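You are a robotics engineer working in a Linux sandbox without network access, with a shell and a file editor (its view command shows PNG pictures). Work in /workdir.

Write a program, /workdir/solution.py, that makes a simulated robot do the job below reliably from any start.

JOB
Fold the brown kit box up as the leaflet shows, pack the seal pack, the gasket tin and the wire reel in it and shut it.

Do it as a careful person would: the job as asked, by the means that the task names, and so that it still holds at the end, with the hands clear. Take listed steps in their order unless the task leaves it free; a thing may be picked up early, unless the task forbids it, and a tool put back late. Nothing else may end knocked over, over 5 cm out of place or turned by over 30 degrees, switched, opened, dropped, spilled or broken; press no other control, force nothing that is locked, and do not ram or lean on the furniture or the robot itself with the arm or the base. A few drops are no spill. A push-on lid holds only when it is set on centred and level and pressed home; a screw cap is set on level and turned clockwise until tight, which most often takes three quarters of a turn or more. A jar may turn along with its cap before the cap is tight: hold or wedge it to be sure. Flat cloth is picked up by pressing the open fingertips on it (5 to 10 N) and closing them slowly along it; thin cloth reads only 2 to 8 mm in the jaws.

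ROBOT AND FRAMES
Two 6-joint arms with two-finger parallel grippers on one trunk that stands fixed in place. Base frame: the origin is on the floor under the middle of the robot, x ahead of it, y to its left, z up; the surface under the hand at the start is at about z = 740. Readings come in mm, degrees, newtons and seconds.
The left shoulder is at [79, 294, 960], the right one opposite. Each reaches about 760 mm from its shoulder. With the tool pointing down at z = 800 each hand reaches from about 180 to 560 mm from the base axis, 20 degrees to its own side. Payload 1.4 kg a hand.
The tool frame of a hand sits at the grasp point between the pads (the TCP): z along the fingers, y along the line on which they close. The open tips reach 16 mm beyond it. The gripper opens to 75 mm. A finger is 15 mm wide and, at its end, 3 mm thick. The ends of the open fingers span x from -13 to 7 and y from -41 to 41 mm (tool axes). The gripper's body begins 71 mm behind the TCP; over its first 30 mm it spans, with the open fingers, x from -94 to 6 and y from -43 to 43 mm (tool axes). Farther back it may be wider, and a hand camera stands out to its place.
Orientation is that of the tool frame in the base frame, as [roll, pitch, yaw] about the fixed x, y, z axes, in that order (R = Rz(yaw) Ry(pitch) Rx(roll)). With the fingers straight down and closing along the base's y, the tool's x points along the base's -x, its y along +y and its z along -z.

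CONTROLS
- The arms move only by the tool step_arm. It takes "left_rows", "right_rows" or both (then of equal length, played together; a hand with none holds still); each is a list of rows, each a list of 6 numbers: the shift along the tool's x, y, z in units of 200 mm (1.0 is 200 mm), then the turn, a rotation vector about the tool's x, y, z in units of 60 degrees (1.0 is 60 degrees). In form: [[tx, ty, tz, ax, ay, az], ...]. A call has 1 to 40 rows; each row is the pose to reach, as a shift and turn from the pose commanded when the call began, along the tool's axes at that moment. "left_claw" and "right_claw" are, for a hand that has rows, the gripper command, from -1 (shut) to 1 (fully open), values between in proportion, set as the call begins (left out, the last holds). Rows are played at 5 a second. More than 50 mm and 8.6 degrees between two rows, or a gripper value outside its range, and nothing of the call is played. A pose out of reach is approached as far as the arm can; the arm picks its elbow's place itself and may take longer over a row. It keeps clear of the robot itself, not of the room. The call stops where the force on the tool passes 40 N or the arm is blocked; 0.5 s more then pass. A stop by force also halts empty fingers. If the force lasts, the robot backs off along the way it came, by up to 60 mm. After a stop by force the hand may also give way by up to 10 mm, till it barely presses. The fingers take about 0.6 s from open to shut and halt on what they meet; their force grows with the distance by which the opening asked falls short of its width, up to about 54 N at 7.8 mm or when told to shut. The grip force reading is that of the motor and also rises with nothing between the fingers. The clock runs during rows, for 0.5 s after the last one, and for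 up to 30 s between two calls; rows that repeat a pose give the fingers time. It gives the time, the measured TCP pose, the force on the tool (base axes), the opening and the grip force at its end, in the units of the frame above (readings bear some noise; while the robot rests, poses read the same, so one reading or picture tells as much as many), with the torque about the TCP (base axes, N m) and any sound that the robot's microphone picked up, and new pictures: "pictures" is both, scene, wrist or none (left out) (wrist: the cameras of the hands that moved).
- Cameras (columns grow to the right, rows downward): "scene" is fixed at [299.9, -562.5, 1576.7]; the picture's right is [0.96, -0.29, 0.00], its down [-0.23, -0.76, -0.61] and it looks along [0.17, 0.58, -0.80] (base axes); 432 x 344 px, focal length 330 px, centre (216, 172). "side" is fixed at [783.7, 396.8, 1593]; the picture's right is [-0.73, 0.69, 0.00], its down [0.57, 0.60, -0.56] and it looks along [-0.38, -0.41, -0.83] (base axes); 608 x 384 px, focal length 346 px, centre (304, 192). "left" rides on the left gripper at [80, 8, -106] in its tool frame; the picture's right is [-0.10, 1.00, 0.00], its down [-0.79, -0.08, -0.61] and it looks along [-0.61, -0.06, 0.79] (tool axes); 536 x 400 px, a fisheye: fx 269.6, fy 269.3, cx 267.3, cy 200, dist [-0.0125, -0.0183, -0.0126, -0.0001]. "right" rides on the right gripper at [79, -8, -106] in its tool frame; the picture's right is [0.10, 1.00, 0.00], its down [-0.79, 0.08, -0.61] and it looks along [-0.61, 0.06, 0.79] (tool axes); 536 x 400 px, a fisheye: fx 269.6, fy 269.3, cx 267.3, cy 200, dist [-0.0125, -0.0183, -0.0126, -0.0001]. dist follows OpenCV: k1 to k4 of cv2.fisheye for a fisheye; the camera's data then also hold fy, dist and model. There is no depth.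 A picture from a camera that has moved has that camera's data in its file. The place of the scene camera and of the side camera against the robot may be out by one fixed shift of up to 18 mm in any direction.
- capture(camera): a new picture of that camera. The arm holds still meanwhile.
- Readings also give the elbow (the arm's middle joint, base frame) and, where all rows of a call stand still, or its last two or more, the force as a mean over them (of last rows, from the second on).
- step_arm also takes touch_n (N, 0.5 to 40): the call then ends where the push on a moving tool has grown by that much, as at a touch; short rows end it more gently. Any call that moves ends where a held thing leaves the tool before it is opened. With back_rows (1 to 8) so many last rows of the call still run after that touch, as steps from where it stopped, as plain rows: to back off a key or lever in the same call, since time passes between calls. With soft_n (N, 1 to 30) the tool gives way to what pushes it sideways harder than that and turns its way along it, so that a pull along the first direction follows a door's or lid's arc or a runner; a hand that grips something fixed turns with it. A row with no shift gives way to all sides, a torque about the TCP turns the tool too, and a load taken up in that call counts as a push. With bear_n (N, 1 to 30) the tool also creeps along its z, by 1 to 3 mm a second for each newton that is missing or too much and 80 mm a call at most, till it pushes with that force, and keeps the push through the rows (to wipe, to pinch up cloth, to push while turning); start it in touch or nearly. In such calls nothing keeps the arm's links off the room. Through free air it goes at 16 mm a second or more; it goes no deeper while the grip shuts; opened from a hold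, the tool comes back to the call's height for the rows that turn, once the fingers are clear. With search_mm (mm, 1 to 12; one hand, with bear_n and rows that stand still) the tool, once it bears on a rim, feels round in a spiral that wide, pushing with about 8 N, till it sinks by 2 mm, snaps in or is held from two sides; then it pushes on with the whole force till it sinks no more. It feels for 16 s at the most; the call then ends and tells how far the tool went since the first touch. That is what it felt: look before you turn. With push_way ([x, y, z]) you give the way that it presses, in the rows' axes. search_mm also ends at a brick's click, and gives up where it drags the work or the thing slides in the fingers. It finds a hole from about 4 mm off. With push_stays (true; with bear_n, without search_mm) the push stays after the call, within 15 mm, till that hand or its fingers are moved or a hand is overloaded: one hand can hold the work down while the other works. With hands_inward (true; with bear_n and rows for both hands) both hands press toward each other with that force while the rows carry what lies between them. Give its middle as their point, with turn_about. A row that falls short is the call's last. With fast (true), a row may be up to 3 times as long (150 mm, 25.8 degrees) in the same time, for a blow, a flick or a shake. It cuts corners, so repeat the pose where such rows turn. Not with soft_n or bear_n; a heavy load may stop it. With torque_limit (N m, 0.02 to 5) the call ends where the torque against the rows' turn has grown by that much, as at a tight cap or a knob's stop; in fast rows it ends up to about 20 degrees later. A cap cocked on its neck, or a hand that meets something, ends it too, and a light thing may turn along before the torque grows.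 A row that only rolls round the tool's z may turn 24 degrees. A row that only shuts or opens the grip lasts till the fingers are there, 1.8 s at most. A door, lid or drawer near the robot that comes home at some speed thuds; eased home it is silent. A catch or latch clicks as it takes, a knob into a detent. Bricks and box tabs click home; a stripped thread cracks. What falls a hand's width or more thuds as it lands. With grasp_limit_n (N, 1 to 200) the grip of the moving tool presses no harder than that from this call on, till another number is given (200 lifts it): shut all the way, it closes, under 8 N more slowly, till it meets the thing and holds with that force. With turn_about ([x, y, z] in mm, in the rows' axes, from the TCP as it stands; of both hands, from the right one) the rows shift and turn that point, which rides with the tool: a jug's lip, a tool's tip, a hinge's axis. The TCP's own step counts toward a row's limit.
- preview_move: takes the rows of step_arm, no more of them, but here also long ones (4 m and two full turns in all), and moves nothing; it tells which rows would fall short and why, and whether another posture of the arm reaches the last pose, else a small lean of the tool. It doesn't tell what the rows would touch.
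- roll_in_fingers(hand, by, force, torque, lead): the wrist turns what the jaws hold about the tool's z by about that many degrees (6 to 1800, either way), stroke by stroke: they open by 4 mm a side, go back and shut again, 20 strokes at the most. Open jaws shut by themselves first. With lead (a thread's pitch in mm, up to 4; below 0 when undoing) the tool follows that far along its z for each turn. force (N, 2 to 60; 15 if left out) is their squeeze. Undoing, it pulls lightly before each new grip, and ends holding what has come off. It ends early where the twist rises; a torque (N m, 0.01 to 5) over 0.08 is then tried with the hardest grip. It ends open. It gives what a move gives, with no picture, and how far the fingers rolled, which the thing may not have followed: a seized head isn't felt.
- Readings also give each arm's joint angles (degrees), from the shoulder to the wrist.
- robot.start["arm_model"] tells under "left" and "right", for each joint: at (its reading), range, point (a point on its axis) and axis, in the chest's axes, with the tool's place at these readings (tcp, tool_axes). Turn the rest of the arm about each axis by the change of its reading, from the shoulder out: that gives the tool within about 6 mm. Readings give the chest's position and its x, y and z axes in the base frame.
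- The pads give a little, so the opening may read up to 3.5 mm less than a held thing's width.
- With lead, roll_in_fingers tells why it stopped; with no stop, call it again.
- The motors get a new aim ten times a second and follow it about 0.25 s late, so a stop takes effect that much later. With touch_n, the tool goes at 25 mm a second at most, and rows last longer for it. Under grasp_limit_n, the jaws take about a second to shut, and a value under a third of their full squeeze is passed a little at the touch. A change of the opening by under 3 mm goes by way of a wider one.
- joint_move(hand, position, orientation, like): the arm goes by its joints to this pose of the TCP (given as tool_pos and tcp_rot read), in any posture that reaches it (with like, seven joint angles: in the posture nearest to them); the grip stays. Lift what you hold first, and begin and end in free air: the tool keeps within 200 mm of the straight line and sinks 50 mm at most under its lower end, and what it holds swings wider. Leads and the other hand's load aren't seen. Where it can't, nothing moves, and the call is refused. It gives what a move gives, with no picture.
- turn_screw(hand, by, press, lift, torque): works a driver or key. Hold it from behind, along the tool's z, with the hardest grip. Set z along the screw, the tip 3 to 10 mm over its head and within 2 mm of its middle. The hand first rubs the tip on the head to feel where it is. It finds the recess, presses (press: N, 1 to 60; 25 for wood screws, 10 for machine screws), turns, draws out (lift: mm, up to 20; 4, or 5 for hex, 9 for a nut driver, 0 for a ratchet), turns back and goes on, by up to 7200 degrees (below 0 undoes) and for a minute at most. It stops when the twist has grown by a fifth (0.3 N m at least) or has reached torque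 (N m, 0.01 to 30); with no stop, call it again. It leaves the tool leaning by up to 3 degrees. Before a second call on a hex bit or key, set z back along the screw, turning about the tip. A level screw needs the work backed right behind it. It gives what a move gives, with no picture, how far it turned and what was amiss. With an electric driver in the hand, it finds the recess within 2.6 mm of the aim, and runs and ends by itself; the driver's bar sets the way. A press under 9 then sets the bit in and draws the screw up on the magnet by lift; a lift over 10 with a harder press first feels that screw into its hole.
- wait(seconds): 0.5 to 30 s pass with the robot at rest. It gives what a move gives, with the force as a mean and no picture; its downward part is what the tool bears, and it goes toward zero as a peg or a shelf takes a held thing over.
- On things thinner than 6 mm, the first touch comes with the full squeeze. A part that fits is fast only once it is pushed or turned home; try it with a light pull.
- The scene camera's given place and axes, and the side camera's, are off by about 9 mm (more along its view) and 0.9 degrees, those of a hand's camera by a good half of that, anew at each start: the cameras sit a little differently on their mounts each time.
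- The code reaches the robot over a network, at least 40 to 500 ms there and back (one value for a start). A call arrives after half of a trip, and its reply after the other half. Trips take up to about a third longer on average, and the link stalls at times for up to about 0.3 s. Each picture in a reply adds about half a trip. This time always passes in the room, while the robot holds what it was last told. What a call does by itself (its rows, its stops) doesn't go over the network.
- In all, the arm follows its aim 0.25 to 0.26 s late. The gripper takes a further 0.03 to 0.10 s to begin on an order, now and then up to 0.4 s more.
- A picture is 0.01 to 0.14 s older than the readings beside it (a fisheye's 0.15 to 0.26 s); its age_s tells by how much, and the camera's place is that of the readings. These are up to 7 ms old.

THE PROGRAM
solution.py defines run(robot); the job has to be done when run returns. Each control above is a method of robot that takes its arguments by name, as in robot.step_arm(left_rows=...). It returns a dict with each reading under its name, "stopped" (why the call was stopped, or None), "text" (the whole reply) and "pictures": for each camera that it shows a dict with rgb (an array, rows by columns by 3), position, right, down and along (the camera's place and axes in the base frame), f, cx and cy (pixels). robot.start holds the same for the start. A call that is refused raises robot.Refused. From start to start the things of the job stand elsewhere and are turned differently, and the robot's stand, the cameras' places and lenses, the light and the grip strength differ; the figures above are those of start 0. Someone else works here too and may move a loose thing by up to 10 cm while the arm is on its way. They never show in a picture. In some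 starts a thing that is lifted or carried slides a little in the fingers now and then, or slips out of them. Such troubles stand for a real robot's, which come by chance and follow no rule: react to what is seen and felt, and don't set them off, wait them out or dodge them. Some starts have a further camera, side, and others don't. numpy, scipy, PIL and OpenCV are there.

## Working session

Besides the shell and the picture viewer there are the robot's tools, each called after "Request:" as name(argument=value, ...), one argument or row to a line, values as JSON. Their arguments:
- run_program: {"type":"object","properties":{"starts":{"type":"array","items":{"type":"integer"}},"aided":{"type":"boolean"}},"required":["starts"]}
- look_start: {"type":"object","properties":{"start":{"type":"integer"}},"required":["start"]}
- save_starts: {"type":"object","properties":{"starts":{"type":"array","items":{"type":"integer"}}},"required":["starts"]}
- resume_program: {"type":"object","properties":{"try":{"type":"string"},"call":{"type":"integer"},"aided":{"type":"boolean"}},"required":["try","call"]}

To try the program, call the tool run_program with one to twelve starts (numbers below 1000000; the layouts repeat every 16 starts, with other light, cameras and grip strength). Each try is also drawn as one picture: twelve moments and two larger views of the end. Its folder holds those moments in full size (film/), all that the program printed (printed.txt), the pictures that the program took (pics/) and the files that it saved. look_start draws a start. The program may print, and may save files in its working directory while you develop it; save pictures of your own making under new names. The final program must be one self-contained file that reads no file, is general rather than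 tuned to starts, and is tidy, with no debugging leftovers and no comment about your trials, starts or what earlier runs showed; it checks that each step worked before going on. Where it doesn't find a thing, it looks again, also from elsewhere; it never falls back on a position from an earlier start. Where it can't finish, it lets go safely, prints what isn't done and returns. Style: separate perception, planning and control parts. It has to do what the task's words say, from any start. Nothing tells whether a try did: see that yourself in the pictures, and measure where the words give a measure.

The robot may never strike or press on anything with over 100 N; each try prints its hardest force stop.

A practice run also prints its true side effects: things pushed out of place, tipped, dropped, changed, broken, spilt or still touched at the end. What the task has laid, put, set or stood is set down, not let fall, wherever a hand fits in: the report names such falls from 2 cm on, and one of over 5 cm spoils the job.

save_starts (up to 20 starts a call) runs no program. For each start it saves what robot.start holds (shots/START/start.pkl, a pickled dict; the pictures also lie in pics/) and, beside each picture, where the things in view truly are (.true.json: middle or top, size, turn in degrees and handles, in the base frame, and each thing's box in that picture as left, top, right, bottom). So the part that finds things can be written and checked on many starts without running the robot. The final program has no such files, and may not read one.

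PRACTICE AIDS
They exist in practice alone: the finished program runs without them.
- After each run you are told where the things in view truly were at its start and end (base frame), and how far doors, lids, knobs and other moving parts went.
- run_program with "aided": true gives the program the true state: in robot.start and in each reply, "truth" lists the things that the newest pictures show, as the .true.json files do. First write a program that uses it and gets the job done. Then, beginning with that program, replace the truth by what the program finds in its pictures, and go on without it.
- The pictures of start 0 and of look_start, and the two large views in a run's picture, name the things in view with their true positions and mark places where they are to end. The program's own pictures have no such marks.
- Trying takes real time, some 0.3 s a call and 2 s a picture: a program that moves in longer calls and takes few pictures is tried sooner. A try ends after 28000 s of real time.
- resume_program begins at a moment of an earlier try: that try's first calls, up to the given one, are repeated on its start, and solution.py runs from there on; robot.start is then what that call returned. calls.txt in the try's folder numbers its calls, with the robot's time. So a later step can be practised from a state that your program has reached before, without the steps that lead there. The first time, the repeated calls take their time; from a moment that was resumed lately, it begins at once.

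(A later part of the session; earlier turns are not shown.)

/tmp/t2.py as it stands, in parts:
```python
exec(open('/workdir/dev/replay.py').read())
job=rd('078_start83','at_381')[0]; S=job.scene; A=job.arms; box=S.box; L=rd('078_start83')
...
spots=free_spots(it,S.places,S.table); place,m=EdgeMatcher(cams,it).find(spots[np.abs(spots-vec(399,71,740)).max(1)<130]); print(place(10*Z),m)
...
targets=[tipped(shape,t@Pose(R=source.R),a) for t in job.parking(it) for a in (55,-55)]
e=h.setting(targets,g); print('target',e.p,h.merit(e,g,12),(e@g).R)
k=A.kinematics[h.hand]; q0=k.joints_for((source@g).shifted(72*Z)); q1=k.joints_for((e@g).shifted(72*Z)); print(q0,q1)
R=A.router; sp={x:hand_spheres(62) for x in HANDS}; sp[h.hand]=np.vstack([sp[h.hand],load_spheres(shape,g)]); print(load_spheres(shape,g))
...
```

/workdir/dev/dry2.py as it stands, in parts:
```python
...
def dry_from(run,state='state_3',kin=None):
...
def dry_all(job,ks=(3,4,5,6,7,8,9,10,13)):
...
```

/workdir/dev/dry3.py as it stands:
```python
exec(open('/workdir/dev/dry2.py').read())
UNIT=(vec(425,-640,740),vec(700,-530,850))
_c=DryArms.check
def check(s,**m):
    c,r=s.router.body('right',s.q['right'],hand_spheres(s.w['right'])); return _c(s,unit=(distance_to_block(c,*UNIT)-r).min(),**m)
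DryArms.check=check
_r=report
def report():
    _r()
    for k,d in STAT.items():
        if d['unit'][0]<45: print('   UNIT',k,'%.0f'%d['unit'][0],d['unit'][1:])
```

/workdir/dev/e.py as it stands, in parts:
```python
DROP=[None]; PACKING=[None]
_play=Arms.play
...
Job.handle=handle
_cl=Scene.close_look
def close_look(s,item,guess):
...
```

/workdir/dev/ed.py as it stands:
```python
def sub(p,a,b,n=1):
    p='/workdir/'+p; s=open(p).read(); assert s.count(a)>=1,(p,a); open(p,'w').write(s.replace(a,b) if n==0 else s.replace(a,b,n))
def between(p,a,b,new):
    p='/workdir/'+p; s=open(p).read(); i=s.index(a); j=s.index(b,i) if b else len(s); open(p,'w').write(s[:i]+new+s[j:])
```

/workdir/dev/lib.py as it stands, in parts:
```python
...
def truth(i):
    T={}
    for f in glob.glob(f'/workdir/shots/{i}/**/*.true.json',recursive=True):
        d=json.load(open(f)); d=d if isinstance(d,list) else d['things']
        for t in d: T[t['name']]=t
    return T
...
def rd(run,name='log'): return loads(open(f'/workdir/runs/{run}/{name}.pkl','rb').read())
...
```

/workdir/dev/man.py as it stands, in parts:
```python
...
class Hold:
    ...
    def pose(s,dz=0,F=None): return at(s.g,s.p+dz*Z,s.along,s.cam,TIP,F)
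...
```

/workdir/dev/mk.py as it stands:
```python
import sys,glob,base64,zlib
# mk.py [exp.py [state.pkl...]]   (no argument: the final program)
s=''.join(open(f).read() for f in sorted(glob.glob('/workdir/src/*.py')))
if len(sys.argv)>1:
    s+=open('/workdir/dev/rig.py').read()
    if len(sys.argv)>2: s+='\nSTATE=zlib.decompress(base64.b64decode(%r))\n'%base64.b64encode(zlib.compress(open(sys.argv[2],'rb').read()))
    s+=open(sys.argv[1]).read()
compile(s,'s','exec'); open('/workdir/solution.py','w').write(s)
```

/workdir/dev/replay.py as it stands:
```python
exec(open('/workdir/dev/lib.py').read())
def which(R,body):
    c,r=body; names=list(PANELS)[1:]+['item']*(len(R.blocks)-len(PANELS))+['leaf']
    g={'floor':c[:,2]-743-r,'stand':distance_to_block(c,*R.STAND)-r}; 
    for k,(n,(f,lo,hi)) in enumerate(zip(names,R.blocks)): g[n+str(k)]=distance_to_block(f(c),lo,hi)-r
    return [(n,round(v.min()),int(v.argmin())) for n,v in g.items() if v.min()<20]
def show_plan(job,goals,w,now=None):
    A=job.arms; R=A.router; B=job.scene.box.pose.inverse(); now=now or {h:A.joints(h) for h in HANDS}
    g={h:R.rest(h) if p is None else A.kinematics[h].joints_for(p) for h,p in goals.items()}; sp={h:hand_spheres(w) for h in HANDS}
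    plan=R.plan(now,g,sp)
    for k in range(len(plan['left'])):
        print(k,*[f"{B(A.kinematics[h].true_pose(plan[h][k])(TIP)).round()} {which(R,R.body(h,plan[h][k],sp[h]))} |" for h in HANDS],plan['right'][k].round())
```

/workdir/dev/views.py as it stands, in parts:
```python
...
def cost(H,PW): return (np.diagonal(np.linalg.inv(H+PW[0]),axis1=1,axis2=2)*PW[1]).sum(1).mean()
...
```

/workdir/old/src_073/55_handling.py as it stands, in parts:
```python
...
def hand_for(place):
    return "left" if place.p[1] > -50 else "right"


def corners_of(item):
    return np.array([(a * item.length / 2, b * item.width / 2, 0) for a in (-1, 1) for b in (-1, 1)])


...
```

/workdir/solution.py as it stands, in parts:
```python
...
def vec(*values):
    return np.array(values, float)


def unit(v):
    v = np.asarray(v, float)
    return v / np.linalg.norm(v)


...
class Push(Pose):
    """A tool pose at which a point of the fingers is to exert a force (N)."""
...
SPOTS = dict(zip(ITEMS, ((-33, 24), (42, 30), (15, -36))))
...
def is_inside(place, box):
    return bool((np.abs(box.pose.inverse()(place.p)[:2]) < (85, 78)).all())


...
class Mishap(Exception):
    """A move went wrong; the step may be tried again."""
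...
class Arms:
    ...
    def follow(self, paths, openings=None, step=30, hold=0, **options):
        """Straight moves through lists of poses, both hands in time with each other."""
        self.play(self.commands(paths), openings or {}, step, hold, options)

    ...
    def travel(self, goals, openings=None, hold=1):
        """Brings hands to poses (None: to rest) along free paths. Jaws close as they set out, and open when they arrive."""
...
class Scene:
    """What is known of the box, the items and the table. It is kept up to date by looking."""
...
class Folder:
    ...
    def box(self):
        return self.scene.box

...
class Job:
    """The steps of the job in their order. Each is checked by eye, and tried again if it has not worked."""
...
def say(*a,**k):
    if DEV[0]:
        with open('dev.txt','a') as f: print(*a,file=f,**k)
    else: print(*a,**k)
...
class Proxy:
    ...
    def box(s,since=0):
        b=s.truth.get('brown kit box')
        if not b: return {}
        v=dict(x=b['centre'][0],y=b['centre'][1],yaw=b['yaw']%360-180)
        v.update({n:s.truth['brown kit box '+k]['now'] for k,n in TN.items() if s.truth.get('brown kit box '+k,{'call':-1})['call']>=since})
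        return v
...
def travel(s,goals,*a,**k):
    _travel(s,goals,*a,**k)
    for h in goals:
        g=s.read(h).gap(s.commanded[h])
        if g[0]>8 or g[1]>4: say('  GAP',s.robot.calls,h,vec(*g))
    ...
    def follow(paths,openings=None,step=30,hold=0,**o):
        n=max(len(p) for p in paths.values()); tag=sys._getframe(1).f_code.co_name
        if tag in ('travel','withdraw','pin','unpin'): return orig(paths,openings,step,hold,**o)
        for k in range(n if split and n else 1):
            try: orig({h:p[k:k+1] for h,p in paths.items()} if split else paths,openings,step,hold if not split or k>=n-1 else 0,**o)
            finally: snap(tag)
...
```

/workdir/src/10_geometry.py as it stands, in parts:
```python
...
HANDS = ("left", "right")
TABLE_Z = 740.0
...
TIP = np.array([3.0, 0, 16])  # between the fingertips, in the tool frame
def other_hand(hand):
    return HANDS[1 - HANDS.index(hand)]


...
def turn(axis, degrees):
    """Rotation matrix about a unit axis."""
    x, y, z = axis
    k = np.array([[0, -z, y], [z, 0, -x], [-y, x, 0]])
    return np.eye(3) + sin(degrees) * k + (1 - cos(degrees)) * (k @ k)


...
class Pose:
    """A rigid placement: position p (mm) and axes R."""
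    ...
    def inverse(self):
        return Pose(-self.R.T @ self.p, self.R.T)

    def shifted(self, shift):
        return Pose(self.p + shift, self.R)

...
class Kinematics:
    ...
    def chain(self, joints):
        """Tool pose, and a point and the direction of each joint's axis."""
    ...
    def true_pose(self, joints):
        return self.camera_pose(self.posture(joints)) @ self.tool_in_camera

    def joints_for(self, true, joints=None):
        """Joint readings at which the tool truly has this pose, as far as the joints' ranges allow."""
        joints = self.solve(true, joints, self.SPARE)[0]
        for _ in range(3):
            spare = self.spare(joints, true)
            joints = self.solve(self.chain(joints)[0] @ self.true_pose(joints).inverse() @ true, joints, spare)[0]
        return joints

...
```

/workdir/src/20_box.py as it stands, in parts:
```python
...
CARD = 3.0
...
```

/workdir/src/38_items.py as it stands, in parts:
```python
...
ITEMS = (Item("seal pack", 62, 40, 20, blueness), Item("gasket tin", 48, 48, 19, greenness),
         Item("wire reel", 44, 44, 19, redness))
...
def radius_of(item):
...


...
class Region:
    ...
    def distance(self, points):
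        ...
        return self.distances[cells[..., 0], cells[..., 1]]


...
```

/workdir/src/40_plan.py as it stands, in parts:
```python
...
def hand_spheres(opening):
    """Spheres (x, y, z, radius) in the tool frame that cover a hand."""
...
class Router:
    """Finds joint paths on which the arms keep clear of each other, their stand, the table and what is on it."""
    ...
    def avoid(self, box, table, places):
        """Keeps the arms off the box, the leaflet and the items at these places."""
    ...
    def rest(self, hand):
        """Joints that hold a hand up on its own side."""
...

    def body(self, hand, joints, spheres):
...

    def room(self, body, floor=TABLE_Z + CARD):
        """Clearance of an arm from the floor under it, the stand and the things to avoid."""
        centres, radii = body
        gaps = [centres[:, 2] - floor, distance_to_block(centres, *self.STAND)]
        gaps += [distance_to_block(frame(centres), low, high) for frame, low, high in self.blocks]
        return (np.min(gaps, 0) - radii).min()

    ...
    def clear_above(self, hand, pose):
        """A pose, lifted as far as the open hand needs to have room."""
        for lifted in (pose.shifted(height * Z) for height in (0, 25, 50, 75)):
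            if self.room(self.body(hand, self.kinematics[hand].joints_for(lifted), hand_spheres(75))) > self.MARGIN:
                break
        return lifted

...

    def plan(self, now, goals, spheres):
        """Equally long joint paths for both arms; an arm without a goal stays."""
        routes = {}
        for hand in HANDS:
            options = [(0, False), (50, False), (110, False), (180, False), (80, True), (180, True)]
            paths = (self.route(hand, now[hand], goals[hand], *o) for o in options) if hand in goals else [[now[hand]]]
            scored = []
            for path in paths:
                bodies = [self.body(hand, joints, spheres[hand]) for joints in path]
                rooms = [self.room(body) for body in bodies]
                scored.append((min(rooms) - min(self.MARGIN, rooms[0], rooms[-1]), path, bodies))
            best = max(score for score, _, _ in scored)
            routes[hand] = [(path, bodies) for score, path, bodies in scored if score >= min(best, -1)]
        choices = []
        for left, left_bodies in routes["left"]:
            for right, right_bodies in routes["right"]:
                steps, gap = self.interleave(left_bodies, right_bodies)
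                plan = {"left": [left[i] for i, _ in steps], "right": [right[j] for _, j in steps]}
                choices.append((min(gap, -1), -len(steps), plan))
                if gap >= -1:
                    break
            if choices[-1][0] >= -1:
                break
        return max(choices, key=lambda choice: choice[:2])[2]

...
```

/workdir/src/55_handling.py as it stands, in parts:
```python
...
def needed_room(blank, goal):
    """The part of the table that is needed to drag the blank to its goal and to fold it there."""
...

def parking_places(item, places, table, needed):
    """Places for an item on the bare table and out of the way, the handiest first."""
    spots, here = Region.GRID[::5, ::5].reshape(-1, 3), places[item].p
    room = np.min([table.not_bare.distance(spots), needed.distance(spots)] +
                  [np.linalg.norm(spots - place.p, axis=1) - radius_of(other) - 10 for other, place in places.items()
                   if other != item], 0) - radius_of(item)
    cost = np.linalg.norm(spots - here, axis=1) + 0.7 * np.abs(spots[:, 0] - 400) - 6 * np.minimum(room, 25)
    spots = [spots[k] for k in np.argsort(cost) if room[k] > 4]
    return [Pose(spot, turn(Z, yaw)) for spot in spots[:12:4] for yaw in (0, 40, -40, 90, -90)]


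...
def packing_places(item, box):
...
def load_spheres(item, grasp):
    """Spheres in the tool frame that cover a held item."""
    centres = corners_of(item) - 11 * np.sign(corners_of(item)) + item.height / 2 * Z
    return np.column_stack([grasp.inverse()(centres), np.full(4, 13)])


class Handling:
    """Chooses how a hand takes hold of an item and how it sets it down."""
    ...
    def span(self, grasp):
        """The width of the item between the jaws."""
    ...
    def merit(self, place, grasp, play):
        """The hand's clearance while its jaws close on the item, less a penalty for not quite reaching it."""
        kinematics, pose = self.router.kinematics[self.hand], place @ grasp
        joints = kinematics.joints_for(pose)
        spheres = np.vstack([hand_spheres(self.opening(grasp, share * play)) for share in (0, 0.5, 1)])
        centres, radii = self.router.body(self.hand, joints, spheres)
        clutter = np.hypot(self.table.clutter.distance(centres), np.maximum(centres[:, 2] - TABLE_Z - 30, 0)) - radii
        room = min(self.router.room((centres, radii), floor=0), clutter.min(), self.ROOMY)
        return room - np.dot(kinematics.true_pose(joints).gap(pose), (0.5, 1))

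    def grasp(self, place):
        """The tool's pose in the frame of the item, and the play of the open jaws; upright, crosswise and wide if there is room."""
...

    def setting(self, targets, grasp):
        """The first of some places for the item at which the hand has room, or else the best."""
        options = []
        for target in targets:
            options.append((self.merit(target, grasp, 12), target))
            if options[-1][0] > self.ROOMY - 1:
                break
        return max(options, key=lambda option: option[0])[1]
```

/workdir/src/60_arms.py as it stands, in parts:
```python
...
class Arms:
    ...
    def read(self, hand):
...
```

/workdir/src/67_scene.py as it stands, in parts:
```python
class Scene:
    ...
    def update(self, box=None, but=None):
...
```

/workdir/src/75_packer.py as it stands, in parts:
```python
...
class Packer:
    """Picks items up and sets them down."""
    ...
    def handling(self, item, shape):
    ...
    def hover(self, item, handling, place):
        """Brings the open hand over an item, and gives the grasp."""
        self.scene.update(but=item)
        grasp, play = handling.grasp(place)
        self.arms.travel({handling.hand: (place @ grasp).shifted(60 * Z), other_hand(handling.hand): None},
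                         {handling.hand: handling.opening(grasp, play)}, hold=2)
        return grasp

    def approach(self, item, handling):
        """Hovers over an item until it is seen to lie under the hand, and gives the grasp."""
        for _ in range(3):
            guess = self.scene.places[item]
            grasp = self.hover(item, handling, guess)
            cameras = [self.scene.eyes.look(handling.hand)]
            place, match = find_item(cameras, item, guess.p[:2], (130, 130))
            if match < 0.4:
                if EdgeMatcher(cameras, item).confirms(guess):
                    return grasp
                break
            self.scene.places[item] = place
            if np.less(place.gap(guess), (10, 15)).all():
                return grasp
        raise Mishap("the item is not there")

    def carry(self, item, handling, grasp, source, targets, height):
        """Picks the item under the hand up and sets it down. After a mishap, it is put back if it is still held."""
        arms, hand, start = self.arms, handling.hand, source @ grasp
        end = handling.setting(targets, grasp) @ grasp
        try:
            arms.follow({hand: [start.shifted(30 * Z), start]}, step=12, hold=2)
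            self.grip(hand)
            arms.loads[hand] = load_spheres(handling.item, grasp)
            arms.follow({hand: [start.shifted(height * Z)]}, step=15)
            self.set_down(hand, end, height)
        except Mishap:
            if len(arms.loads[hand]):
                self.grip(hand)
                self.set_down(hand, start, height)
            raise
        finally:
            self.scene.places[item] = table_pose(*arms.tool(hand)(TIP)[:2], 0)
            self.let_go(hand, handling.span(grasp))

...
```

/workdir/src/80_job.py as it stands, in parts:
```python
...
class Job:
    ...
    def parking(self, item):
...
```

```bash
cd /workdir && cat dev/dry.py; cp -r src old/src_078; cat > /tmp/e6.py <<'E'
exec(open('/workdir/dev/ed.py').read())
sub('src/40_plan.py',"""                rooms = [self.room(body) for body in bodies]
                scored.append((min(rooms) - min(self.MARGIN, rooms[0], rooms[-1]), path, bodies))
""","""                scored.append((self.spare_room(bodies), path, bodies))
""")
sub('src/40_plan.py',"""    def plan(self, now, goals, spheres):""",'''    def spare_room(self, bodies):
        """The least clearance along a path beyond the margin, which shrinks towards an end that lies closer to something."""
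        rooms, easing = np.array([self.room(body) for body in bodies]), 4 * np.arange(-2, len(bodies) - 2).clip(0)
        return (rooms - np.minimum(self.MARGIN, np.minimum(rooms[0] + easing, rooms[-1] + easing[::-1]))).min()

    def plan(self, now, goals, spheres):''')
sub('src/55_handling.py',"""    centres = corners_of(item) - 11 * np.sign(corners_of(item)) + item.height / 2 * Z
    return np.column_stack([grasp.inverse()(centres), np.full(4, 13)])
""","""    centres = np.vstack([corners_of(item) - 9 * np.sign(corners_of(item)) + z * Z for z in (9, item.height - 9)])
    return np.column_stack([grasp.inverse()(centres), np.full(len(centres), 13)])
""")
E
python3 /tmp/e6.py; cat > /tmp/t3.py <<'E'
exec(open('/workdir/dev/dry3.py').read())
_plan=Router.plan; new=Router.spare_room; N=[0,0]
def old(s,bodies):
    r=[s.room(b) for b in bodies]; return min(r)-min(s.MARGIN,r[0],r[-1])
def plan(s,now,goals,sp):
    Router.spare_room=old; a=_plan(s,now,goals,sp); Router.spare_room=new; b=_plan(s,now,goals,sp); N[0]+=1
    for h in HANDS:
        za,zb=[max(s.kinematics[h].chain(q)[0].p[2] for q in p[h]) for p in (a,b)]
        if abs(za-zb)>1:
            N[1]+=1; f=sys._getframe(2)
            print('  CHANGED',f.f_code.co_name,f.f_back.f_code.co_name,f.f_back.f_back.f_back.f_code.co_name,h,len(a[h]),len(b[h]),'%.0f->%.0f'%(za,zb),[round(s.room(s.body(h,q,sp[h]))) for q in a[h]])
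    return b
Router.plan=plan
for run in ('078_start84','078_start91'):
    job=dry_from(run); dry_all(job); print(N)
E
time python3 /tmp/t3.py; python3 /tmp/t2.py | tail -22
```

```text
exec(open('/workdir/dev/lib.py').read())
import inspect as _i
class DryRobot:
    def __init__(s,i): s.start=start(i)
STAT={}
def note(**k):
    f=[x.function for x in _i.stack(0) if x.filename.endswith(('70_folder.py','75_packer.py','67_scene.py')) and x.function not in('pin','pinned','pinch','release','unpin','__enter__')]
    d=STAT.setdefault((f[-1] if f else '?')+TAG[0],{})
    ln=[x.lineno for x in _i.stack(0) if f and x.function==f[-1]]
    for n,v in k.items(): d[n]=min(d.get(n,(1e9,)),(v,ln[0] if ln else 0,str(KK[0])))
TAG=['']; KK=[0]
class DryArms(Arms):
    def __init__(s,r):
        Arms.__init__(s,r); s.q={h:Arms.joints(s,h) for h in HANDS}; s.qc=dict(s.q); s.w={h:75 for h in HANDS}; s.t=0
    def joints(s,h): return s.q[h]
    def opening(s,h): return s.w[h]
    def wait(s,t): s.t+=t
    def insist(s,h,p,opening=None,**o): s.follow({h:[p]},{} if opening is None else {h:opening},**o)
    def check(s,**more):
        b={h:s.router.body(h,s.q[h],hand_spheres(s.w[h])) for h in HANDS}; c={h:s.router.body(h,s.qc[h],hand_spheres(s.w[h])) for h in HANDS}
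        big={h:(b[h][0][b[h][1]>12],b[h][1][b[h][1]>12]) for h in HANDS}
        lf=s.router.blocks[-1]
        note(apart=min(s.router.apart(b['left'],b['right']),s.router.apart(c['left'],c['right'])),stand=min((distance_to_block(x[0],*Router.STAND)-x[1]).min() for x in b.values()),
             table=min((x[0][:,2]-740-x[1]).min() for x in big.values()),leaf=min((distance_to_block(lf[0](x[0]),*lf[1:])-x[1]).min() for x in b.values()),**more); return b
    def follow(s,paths,openings=None,step=30,hold=0,**o):
        for h,w in (openings or {}).items(): s.w[h]=max(w,2.6) if 'grasp_limit_n' not in o else max(w,40)
        for k in range(max(len(p) for p in paths.values())):
            KK[0]=k
            for h,p in paths.items():
                if k<len(p):
                    K=s.kinematics[h]; q=K.joints_for(p[k],s.q[h]); j=np.abs(q-s.q[h]).max(); s.q[h]=q; s.qc[h]=q+K.strain(q,p[k]); T=K.true_pose(q)
                    note(mm=-np.linalg.norm(T(TIP)-p[k](TIP)),deg=-T.gap(p[k])[1],twist=-abs(to_rotvec(T.R.T@p[k].R)[2]),jump=-j)
            s.check()
    def travel(s,goals,openings=None,hold=1):
        KK[0]='goal'; want=goals; goals={h:s.router.rest(h) if p is None else s.kinematics[h].joints_for(p) for h,p in goals.items()}
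        sp={h:np.vstack([hand_spheres(max(s.w[h],(openings or {}).get(h,0))),s.loads[h]]) for h in HANDS}; plan=s.router.plan(s.q,goals,sp); s.w.update(openings or {})
        for h,p in want.items():
            if p: T=s.kinematics[h].true_pose(goals[h]); note(mm=-np.linalg.norm(T(TIP)-p(TIP)),deg=-T.gap(p)[1])
        for k in range(len(plan['left'])):
            KK[0]=f't{k}/{len(plan["left"])}'; s.q={h:plan[h][k] for h in HANDS}; s.qc=dict(s.q); b=s.check(); note(trav=min(s.router.room(b[h]) for h in goals))
class T0:
    edge=(190,0); foot=(700,0); near_limit=Table.near_limit; far_limit=Table.far_limit; clutter=Region(np.zeros(Region.GRID.shape[:2])); not_bare=Region(Region.GRID[...,0]<220)
def dry_job(i,x,y,yaw=0,foot=(700,0),**ang):
    job=Job.__new__(Job); job.arms=A=DryArms(DryRobot(i)); job.scene=S=Scene(A); job.folder=Folder(A,S); job.packer=Packer(A,S)
    S.table=T0(); S.table.foot=foot; S.update(Box(dict(x=x,y=y,yaw=yaw,**ang))); STAT.clear()
    def ins(expected=None,done=None):
        S.update(S.box.changed(expected or {})); TAG[0]=''; A.travel(box_views(S.box)[0],dict.fromkeys(HANDS,75))
    S.inspect=ins; return job
def report():
    for k,d in STAT.items():
        lim=dict(apart=30,stand=10,table=4,leaf=8,mm=-2,deg=-6,twist=-4,jump=-45,trav=3,unit=-999); bad={n:f'{v[0]:.0f}@{v[1]}:{v[2]}' for n,v in d.items() if v[0]<lim[n]}
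        if bad: print('  ',k,bad)
  CHANGED ins attempt lock_front right 18 22 885->887 [3, 5, 4, 6, 6, 6, 11, 17, 13, 15, 13, 22, 33, 45, 50, 58, 69, 83]
  MISHAP ('the flap does not go in',) ['tuck_flap:322', 'shut:277', 'attempt:25', 'improve:35']
   ? {'apart': '30@0:t1/13', 'trav': '-5@0:t0/13'}
   crease_sides {'deg': '-12@104:5'}
   raise_side {'apart': '26@123:0'}
   raise_front {'apart': '23@163:0'}
   lock_front {'apart': '30@179:2', 'jump': '-46@179:0'}
   raise_back {'deg': '-10@232:5'}
   fold_wing {'deg': '-12@245:goal', 'twist': '-6@247:0'}
   shut {'trav': '-2@269:t18/20'}
[37, 1]
  MISHAP ('the flap does not go in',) ['tuck_flap:322', 'shut:277', 'attempt:25', 'improve:35']
   ? {'apart': '29@0:t3/12', 'trav': '-5@0:t0/13'}
   raise_side {'apart': '26@123:0', 'stand': '4@120:0'}
   raise_front {'apart': '23@163:0'}
   lock_front {'apart': '30@179:2'}
   fold_wing {'deg': '-17@245:goal', 'leaf': '6@246:0', 'twist': '-9@249:6'}
   shut {'leaf': '6@272:1', 'trav': '-3@269:t18/20'}
   UNIT ? 42 (0, 't0/18')
   UNIT crease_sides 42 (113, '0')
   UNIT raise_back 45 (230, '0')
[74, 1]
[-70. 116. 257.] []
[-84. 132. 256.] []
[-99. 148. 256.] []
[-113.  164.  256.] []
[-126.  180.  257.] []
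[-139.  196.  258.] []
[-152.  211.  259.] []
[-164.  227.  261.] []
[-175.  242.  263.] []
[-186.  257.  266.] []
[-181.  253.  252.] []
[-177.  249.  238.] []
[-174.  246.  224.] []
[-172.  245.  209.] []
[-171.  244.  194.] []
[-170.  244.  179.] [('stand', 14, 17)]
[-171.  244.  164.] [('stand', 10, 18)]
[-173.  246.  148.] [('stand', 6, 19)]
[-175.  248.  134.] [('stand', 2, 20)]
[-178.  252.  119.] [('stand', -1, 21)]
[-183.  256.  105.] [('stand', -4, 21)]
[-188.  261.   91.] [('stand', -8, 21)]
real	0m42.456s
user	0m42.130s
sys	0m0.142s
```

```bash
cd /workdir && diff -r old/src_078 src; python3 /tmp/t2.py | sed -n 1,40p | cut -c1-200
```

```text
diff -r old/src_078/40_plan.py src/40_plan.py
100a101,105
>     def spare_room(self, bodies):
>         """The least clearance along a path beyond the margin, which shrinks towards an end that lies closer to something."""
>         rooms, easing = np.array([self.room(body) for body in bodies]), 4 * np.arange(-2, len(bodies) - 2).clip(0)
>         return (rooms - np.minimum(self.MARGIN, np.minimum(rooms[0] + easing, rooms[-1] + easing[::-1]))).min()
> 
110,111c115
<                 rooms = [self.room(body) for body in bodies]
<                 scored.append((min(rooms) - min(self.MARGIN, rooms[0], rooms[-1]), path, bodies))
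---
>                 scored.append((self.spare_room(bodies), path, bodies))
diff -r old/src_078/55_handling.py src/55_handling.py
66,67c66,67
<     centres = corners_of(item) - 11 * np.sign(corners_of(item)) + item.height / 2 * Z
<     return np.column_stack([grasp.inverse()(centres), np.full(4, 13)])
---
>     centres = np.vstack([corners_of(item) - 9 * np.sign(corners_of(item)) + z * Z for z in (9, item.height - 9)])
>     return np.column_stack([grasp.inverse()(centres), np.full(len(centres), 13)])
[414.   61.2 760. ] 0.5904713323419927
('seal pack', 20, np.float64(62.0), np.float64(40.0)) [-12.   55.2   0. ] [  0.   0. -90.]
left 24 62.0 7.999194625172248 [-12.   55.2  30.3] [[-0.1  1.   0. ]
 [ 1.   0.1  0. ]
 [ 0.   0.  -1. ]]
target [250.  286.4 748.2] 7.9993492376517 [[-0.   1.  -0. ]
 [ 0.6  0.   0.8]
 [ 0.8  0.  -0.6]]
[ 38.2  47.3  69.4  64.5  91.8 -52.9] [ 45.7  41.9 118.8  67.  126.3 -30.6]
[[ -1.   22.   21.3  13. ]
 [  1.   22.   21.3  13. ]
 [  1.  -22.   21.3  13. ]
 [ -1.  -22.   21.3  13. ]
 [ -1.   22.   -0.7  13. ]
 [  1.   22.   -0.7  13. ]
 [  1.  -22.   -0.7  13. ]
 [ -1.  -22.   -0.7  13. ]]
[-12.  58.  86.] [('wall top1', 20, 60)]
[ -7.  54. 116.] []
[ -4.  52. 146.] []
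[ -3.  51. 177.] []
[ -4.  51. 207.] []
[ -6.  52. 237.] []
[-10.  55. 267.] []
[-25.  70. 263.] []
[-40.  85. 261.] []
[-55. 100. 259.] []
[-70. 116. 257.] []
[-84. 132. 256.] []
[-99. 148. 256.] []
[-113.  164.  256.] []
[-126.  180.  257.] []
[-139.  196.  258.] []
[-152.  211.  259.] []
[-164.  227.  261.] []
[-175.  242.  263.] []
[-186.  257.  266.] []
[-181.  253.  252.] []
[-177.  249.  238.] []
[-174.  246.  224.] []
```

```bash
cd /workdir && cp old/src_078/40_plan.py src/40_plan.py && cat > /tmp/e7.py <<'E'
exec(open('/workdir/dev/ed.py').read())
sub('src/40_plan.py','''    def room(self, body, floor=TABLE_Z + CARD):
        """Clearance of an arm from the floor under it, the stand and the things to avoid."""
''','''    def rooms(self, body, floor=TABLE_Z + CARD):
        """Clearances of an arm from the floor under it, from the stand and from each of the things to avoid."""
''')
sub('src/40_plan.py',"return (np.min(gaps, 0) - radii).min()","return (np.array(gaps) - radii).min(1)")
sub('src/40_plan.py',"if self.room(self.body(hand, self.kinematics[hand].joints_for(lifted), hand_spheres(75))) > self.MARGIN:","if self.rooms(self.body(hand, self.kinematics[hand].joints_for(lifted), hand_spheres(75))).min() > self.MARGIN:")
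sub('src/40_plan.py',"""                rooms = [self.room(body) for body in bodies]
                scored.append((min(rooms) - min(self.MARGIN, rooms[0], rooms[-1]), path, bodies))
""","""                scored.append((self.spare_room(bodies), path, bodies))
""")
sub('src/40_plan.py',"""    def plan(self, now, goals, spheres):""",'''    def spare_room(self, bodies):
        """The least clearance along a path beyond the margin, which is less for things that one of its ends lies close to."""
        rooms = np.array([self.rooms(body) for body in bodies])
        return (rooms - np.minimum(self.MARGIN, np.minimum(rooms[0], rooms[-1]))).min()

    def plan(self, now, goals, spheres):''')
sub('src/55_handling.py',"self.router.room((centres, radii), floor=0)","*self.router.rooms((centres, radii), floor=0)")
E
python3 /tmp/e7.py; grep -n "\.room(" src/*.py; echo "Router.room=lambda s,*a,**k: s.rooms(*a,**k).min()" >> dev/lib.py; time python3 /tmp/t3.py | grep -E "CHANGED|^\["; python3 /tmp/t2.py | tail -20 | cut -c1-160
```

```text
  CHANGED ins attempt lock_front right 18 22 885->887 [3, 5, 4, 6, 6, 6, 11, 17, 13, 15, 13, 22, 33, 45, 50, 58, 69, 83]
[37, 1]
[74, 1]
[-12.  58. 118.] []
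[-12.  58. 134.] []
[-25.  71. 128.] []
[-38.  84. 123.] []
[-51.  97. 118.] []
[-64. 111. 115.] []
[-77. 124. 113.] []
[-90. 138. 112.] []
[-102.  152.  112.] []
[-114.  166.  112.] []
[-126.  180.  114.] []
[-137.  194.  117.] []
[-149.  208.  120.] []
[-159.  221.  124.] []
[-169.  235.  129.] [('stand', 13, 19)]
[-179.  248.  134.] [('stand', 2, 19)]
[-188.  261.  141.] [('stand', -9, 19)]
[-188.  260.  124.] [('stand', -8, 20)]
[-187.  260.  107.] [('stand', -8, 21)]
[-188.  261.   91.] [('stand', -8, 21)]
real	0m42.576s
user	0m42.309s
sys	0m0.183s
```

```bash
cd /workdir && cat > /tmp/e8.py <<'E'
exec(open('/workdir/dev/ed.py').read())
sub('src/55_handling.py','''    def setting(self, targets, grasp):
        """The first of some places for the item at which the hand has room, or else the best."""''','''    def setting(self, targets, grasp, height):
        """The first of some places for the item at which and so far above which the hand has room, or else the best."""''')
sub('src/55_handling.py',"options.append((self.merit(target, grasp, 12), target))","options.append((min(self.merit(target.shifted(z * Z), grasp, 12) for z in (0, height)), target))")
sub('src/75_packer.py',"handling.setting(targets, grasp) @","handling.setting(targets, grasp, height) @")
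E
python3 /tmp/e8.py; sed -i 's/h.setting(targets,g)/h.setting(targets,g,72)/' /tmp/t2.py; python3 /tmp/t2.py | grep -A3 target; python3 /tmp/t2.py | tail -8
cat > /tmp/t4.py <<'E'
exec(open('/workdir/dev/replay.py').read())
import os
new=Router.spare_room
def old(s,bodies):
    r=[s.room(b) for b in bodies]; return min(r)-min(s.MARGIN,r[0],r[-1])
def old_load(item, grasp):
    centres = corners_of(item) - 11 * np.sign(corners_of(item)) + item.height / 2 * Z
    return np.column_stack([grasp.inverse()(centres), np.full(4, 13)])
for r in sorted(glob.glob('/workdir/runs/07[78]_*')):
    if not os.path.exists(r+'/state_11.pkl'): continue
    job=rd(os.path.basename(r),'state_11')[0]; S=job.scene; A=job.arms; R=A.router; o=[]
    for it in ITEMS:
        place=S.places[it]; S.update(but=it); h=Handling(R,S.table,hand_for(place),it); g,play=h.grasp(place); T=packing_places(it,S.box)
        e0=h.setting(T,g,0); e=h.setting(T,g,72); k=A.kinematics[h.hand]; q0=k.joints_for((place@g).shifted(72*Z)); q1=k.joints_for((e@g).shifted(72*Z)); zs=[]
        for sr,ld in ((old,old_load),(new,load_spheres)):
            Router.spare_room=sr; sp={x:hand_spheres(75) for x in HANDS}; sp[h.hand]=np.vstack([hand_spheres(h.span(g)),ld(it,g)])
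            p=R.plan({h.hand:q0,other_hand(h.hand):R.rest(other_hand(h.hand))},{h.hand:q1},sp)[h.hand]; zs.append(round(max(k.true_pose(q)(TIP)[2] for q in p)-740))
        o.append(f"{'CHG' if e is not e0 else ''} m{h.merit(e,g,12):.0f}/{h.merit(e.shifted(72*Z),g,12):.0f} {zs}"); S.places[it]=e
    print(os.path.basename(r),o)
E
time python3 /tmp/t4.py
```

```text
target [239.5 282.6 748.2] -3.4193352015326632 [[-0.4  0.8 -0.5]
 [ 0.4  0.6  0.6]
 [ 0.8  0.  -0.6]]
[ 38.2  47.3  69.4  64.5  91.8 -52.9] [ 27.6  52.4  97.9  84.5 109.6 -14.8]
[-156.  230.  127.] []
[-173.  244.  133.] []
[-191.  258.  139.] [('stand', 14, 61)]
[-190.  258.  130.] [('stand', 14, 61)]
[-190.  258.  120.] [('stand', 15, 61)]
[-190.  258.  111.] [('stand', 14, 61)]
[-191.  259.  101.] [('stand', 13, 61)]
[-192.  259.   91.] [('stand', 12, 61)]
077_start75 [' m8/8 [94, 94]', ' m8/8 [79, 79]', ' m8/8 [141, 197]']
077_start78 [' m8/8 [80, 80]', ' m8/8 [84, 84]', ' m8/8 [197, 197]']
077_start87 [' m8/8 [82, 82]', ' m8/8 [79, 79]', ' m8/8 [188, 188]']
077_start88 [' m8/8 [83, 83]', ' m8/8 [80, 80]', ' m8/8 [189, 189]']
077_start89 [' m8/8 [81, 81]', ' m8/8 [79, 79]', ' m8/8 [186, 186]']
077_start90 [' m8/8 [80, 80]', ' m8/8 [79, 79]', ' m8/8 [187, 187]']
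077_start92 [' m8/8 [82, 82]', ' m8/8 [79, 79]', ' m8/8 [200, 200]']
077_start93 [' m8/8 [81, 81]', ' m8/8 [79, 79]', ' m8/8 [187, 187]']
077_start95 [' m8/8 [84, 84]', ' m8/8 [185, 185]', ' m8/8 [156, 156]']
078_start81 [' m8/8 [80, 80]', ' m5/8 [128, 128]', 'CHG m8/8 [187, 187]']
078_start83 [' m7/8 [100, 100]', ' m8/8 [79, 79]', ' m8/8 [198, 198]']
078_start84 [' m8/8 [90, 90]', ' m8/8 [80, 80]', ' m8/8 [204, 204]']
078_start87 [' m8/8 [81, 81]', ' m8/8 [79, 79]', ' m8/8 [189, 189]']
078_start88 [' m8/8 [84, 84]', ' m8/8 [79, 79]', ' m8/8 [188, 188]']
078_start91 [' m8/8 [94, 94]', ' m8/8 [79, 79]', ' m8/8 [144, 144]']
078_start94 [' m8/8 [80, 80]', ' m8/8 [85, 85]', ' m8/8 [192, 192]']
078_start95 [' m8/8 [84, 84]', ' m8/8 [185, 185]', ' m8/8 [144, 144]']
real	0m40.909s
user	0m39.303s
sys	0m0.086s
```

```bash
cd /workdir && cat > /tmp/e9.py <<'E'
exec(open('/workdir/dev/ed.py').read())
sub('src/55_handling.py','''    spots = [spots[k] for k in np.argsort(cost) if room[k] > 4]
    return [Pose(spot, turn(Z, yaw)) for spot in spots[:12:4] for yaw in (0, 40, -40, 90, -90)]
''','''    free, chosen = room > 4, []
    while free.any() and len(chosen) < 5:
        chosen.append(spots[free][cost[free].argmin()])
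        free &= np.linalg.norm(spots - chosen[-1], axis=1) > 20 * len(chosen)
    return [Pose(spot, turn(Z, yaw)) for spot in chosen for yaw in (0, 40, -40, 90, -90)]
''')
E
python3 /tmp/e9.py; python3 /tmp/t2.py | grep -A3 target; python3 /tmp/t2.py | tail -4
cat > /tmp/t5.py <<'E'
exec(open('/workdir/dev/replay.py').read())
import os
for r in sorted(glob.glob('/workdir/runs/07[4678]_*')):
    if not os.path.exists(r+'/state_2.pkl'): continue
    job=rd(os.path.basename(r),'state_1')[0]; S=job.scene; A=job.arms; R=A.router; o=[]; after=rd(os.path.basename(r),'state_2')[0].scene.places
    for it in ITEMS:
        place=S.places[it]
        if job.needed_room().distance(place.p)>radius_of(it)-4: continue
        S.update(but=it); h=Handling(R,S.table,hand_for(place),it); g,play=h.grasp(place); T=[s@Pose(R=place.R) for s in job.parking(it)]
        e=h.setting(T,g,35); o.append(f"{it.name[:4]} {place.p[:2]}->{e.p[:2]} k{T.index(e)} was {after[it].p[:2]} m{h.merit(e,g,12):.0f}"); S.places[it]=e
    if o: print(os.path.basename(r),o)
E
time python3 /tmp/t5.py
```

```text
target [510.5 397.4 748.2] 7.999280979866018 [[-0.4  0.8  0.5]
 [ 0.4  0.6 -0.6]
 [-0.8  0.  -0.6]]
[ 38.2  47.3  69.4  64.5  91.8 -52.9] [-28.8  38.1  95.7  31.6  39.2 -72.3]
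[ 61. 385. 132.] []
[ 56. 406. 136.] []
[ 57. 407. 111.] []
[ 56. 406.  86.] []
074_start64 ['wire [ 464. -358.]->[ 400. -430.] k0 was [ 396. -428.] m8']
074_start65 ['seal [498. 223.]->[410. 330.] k0 was [413. 330.] m8', 'gask [617. 191.]->[630. 250.] k0 was [629. 252.] m8']
074_start67 ['seal [325. 199.]->[260. 290.] k8 was [259. 293.] m8', 'gask [444. 171.]->[480. 320.] k1 was [478. 318.] m8']
074_start68 ['gask [528. 265.]->[510. 310.] k0 was [502. 311.] m8', 'wire [ 264. -309.]->[ 270. -370.] k5 was [ 258. -349.] m8']
074_start69 ['seal [493. 248.]->[420. 330.] k0 was [424. 333.] m8', 'gask [405. 174.]->[400. 410.] k1 was [405. 409.] m8']
074_start70 ['wire [ 386. -377.]->[ 400. -430.] k0 was [ 390. -426.] m8']
074_start71 ['wire [ 481. -334.]->[ 400. -430.] k0 was [ 400. -431.] m8']
074_start72 ['seal [414. 154.]->[360. 330.] k0 was [353. 329.] m8', 'gask [553. 114.]->[560. 280.] k1 was [559. 280.] m8']
074_start73 ['wire [ 426. -339.]->[ 400. -430.] k0 was [ 400. -425.] m8']
074_start74 ['wire [ 527. -346.]->[ 440. -430.] k0 was [ 437. -429.] m8']
076_start75 ['seal [279. 232.]->[270. 300.] k4 was [273. 296.] m8', 'gask [451. 260.]->[490. 310.] k0 was [488. 306.] m7']
076_start78 ['seal [563. 235.]->[560. 300.] k0 was [561. 299.] m8', 'gask [436. 260.]->[330. 310.] k0 was [332. 313.] m8']
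076_start84 ['gask [527. 264.]->[510. 310.] k0 was [503. 312.] m8', 'wire [ 265. -307.]->[ 270. -370.] k5 was [ 281. -375.] m8']
076_start86 ['wire [ 387. -374.]->[ 400. -430.] k0 was [ 394. -431.] m8']
077_start75 ['seal [279. 232.]->[270. 300.] k4 was [269. 305.] m8', 'gask [452. 260.]->[490. 310.] k2 was [490. 307.] m8']
077_start78 ['seal [563. 236.]->[560. 300.] k0 was [559. 301.] m8', 'gask [436. 260.]->[330. 310.] k0 was [333. 313.] m8']
077_start84 ['gask [526. 266.]->[510. 310.] k0 was [503. 312.] m8', 'wire [ 266. -306.]->[ 270. -370.] k5 was [ 286. -378.] m8']
077_start87 ['wire [ 481. -337.]->[ 400. -430.] k0 was [ 400. -428.] m8']
077_start88 ['seal [418. 150.]->[360. 330.] k0 was [358. 327.] m8', 'gask [556. 108.]->[570. 280.] k1 was [568. 279.] m8']
077_start89 ['wire [ 422. -345.]->[ 400. -430.] k0 was [ 399. -427.] m8']
077_start90 ['wire [ 523. -346.]->[ 440. -430.] k0 was [ 434. -429.] m8']
078_start81 ['seal [500. 226.]->[410. 330.] k0 was [413. 326.] m8', 'gask [619. 195.]->[630. 250.] k0 was [626. 252.] m8']
078_start83 ['seal [324. 198.]->[490. 330.] k10 was [259. 301.] m8', 'gask [444. 170.]->[270. 270.] k1 was [477. 319.] m8']
078_start84 ['gask [526. 265.]->[510. 310.] k0 was [553. 349.] m8', 'wire [ 265. -306.]->[ 270. -370.] k5 was [ 278. -375.] m8']
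078_start87 ['wire [ 481. -338.]->[ 400. -430.] k0 was [ 401. -428.] m8']
078_start88 ['seal [420. 156.]->[360. 330.] k0 was [358. 329.] m8', 'gask [559. 116.]->[570. 280.] k1 was [568. 280.] m8']
078_start91 ['seal [276. 231.]->[270. 310.] k4 was [274. 308.] m8', 'gask [448. 259.]->[490. 310.] k0 was [486. 307.] m8']
078_start94 ['seal [562. 231.]->[560. 300.] k0 was [561. 298.] m8', 'gask [437. 254.]->[330. 310.] k0 was [334. 308.] m8']
real	0m21.229s
user	0m20.227s
sys	0m0.129s
```

```bash
cd /workdir && cat > /tmp/e10.py <<'E'
exec(open('/workdir/dev/ed.py').read())
sub('src/75_packer.py','''        grasp, play = handling.grasp(place)
''','''        grasp, play = handling.grasp(place)
        if is_inside(place, self.scene.box) and handling.merit(place, grasp, play) < -2:
            self.draw_clear(handling.hand, (place @ grasp).R, place((CARD + handling.item.height) * Z))
            raise Mishap("the jaws had no room")
''')
sub('src/75_packer.py','''    def approach(self, item, handling):''','''    def draw_clear(self, hand, axes, top):
        """Draws an item out of a corner of the box, with shut fingers on its top."""
        inwards = unit((self.scene.box.pose.p - top) * (1, 1, 0))
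        start, end = (Pose(top + distance * inwards - axes @ TIP, axes) for distance in (7, 42))
        self.arms.travel({hand: start.shifted(50 * Z), other_hand(hand): None}, {hand: 0})
        self.arms.follow({hand: [start, Push(start, -3 * Z), Push(end, -3 * Z), end, end.shifted(50 * Z)]}, step=8)

    def approach(self, item, handling):''')
s=open('/workdir/dev/e_drops.py').read()
a=s.index("DROP=[None]"); b=s.index("_cl=Scene.close_look")
s='''PACKING=[None]; DROP=[None]
_sd=Packer.set_down
def set_down(s,hand,pose,height):
    if DROP[0] is None: return _sd(s,hand,pose,height)
    rng,item=DROP[0]; DROP[0]=None; B=s.scene.box.pose; k=ITEMS.index(item)
    u,v=[(-51,51),(58,47),(rng.choice((-60,60)),-52)][k]
    p=pose.shifted(B.R@vec(u-SPOTS[item][0],v-SPOTS[item][1],52)); say('DROP at',item.name,u,v)
    s.arms.travel({hand:p.shifted(20*Z)}); s.arms.follow({hand:[p]},step=8,hold=3); s.arms.follow({hand:[]},{hand:75},hold=3,grasp_limit_n=200); s.arms.follow({hand:[p.shifted(30*Z)]})
    raise Mishap('dropped')
Packer.set_down=set_down
_handle=Job.handle
def handle(s,item,*a):
    if PACKING[0] and item not in DONE: DROP[0]=PACKING[0],item; DONE.append(item)
    try: _handle(s,item,*a)
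    except Failed as e:
        if not PACKING[0]: raise
        s.arms.robot.capture(camera='scene'); t=s.arms.robot.truth[item.name]; say('FAILED',e,vec(*t['centre']),t.get('tilt',0))
    DROP[0]=None
Job.handle=handle; DONE=[]
'''+s[b:]
open('/workdir/dev/e.py','w').write(s); open('/workdir/dev/e_corner.py','w').write(s)
E
python3 /tmp/e10.py; python3 dev/mk.py dev/e.py; python3 -m pyflakes solution.py 2>&1 | head
```

```text
python3.13: No module named pyflakes
```

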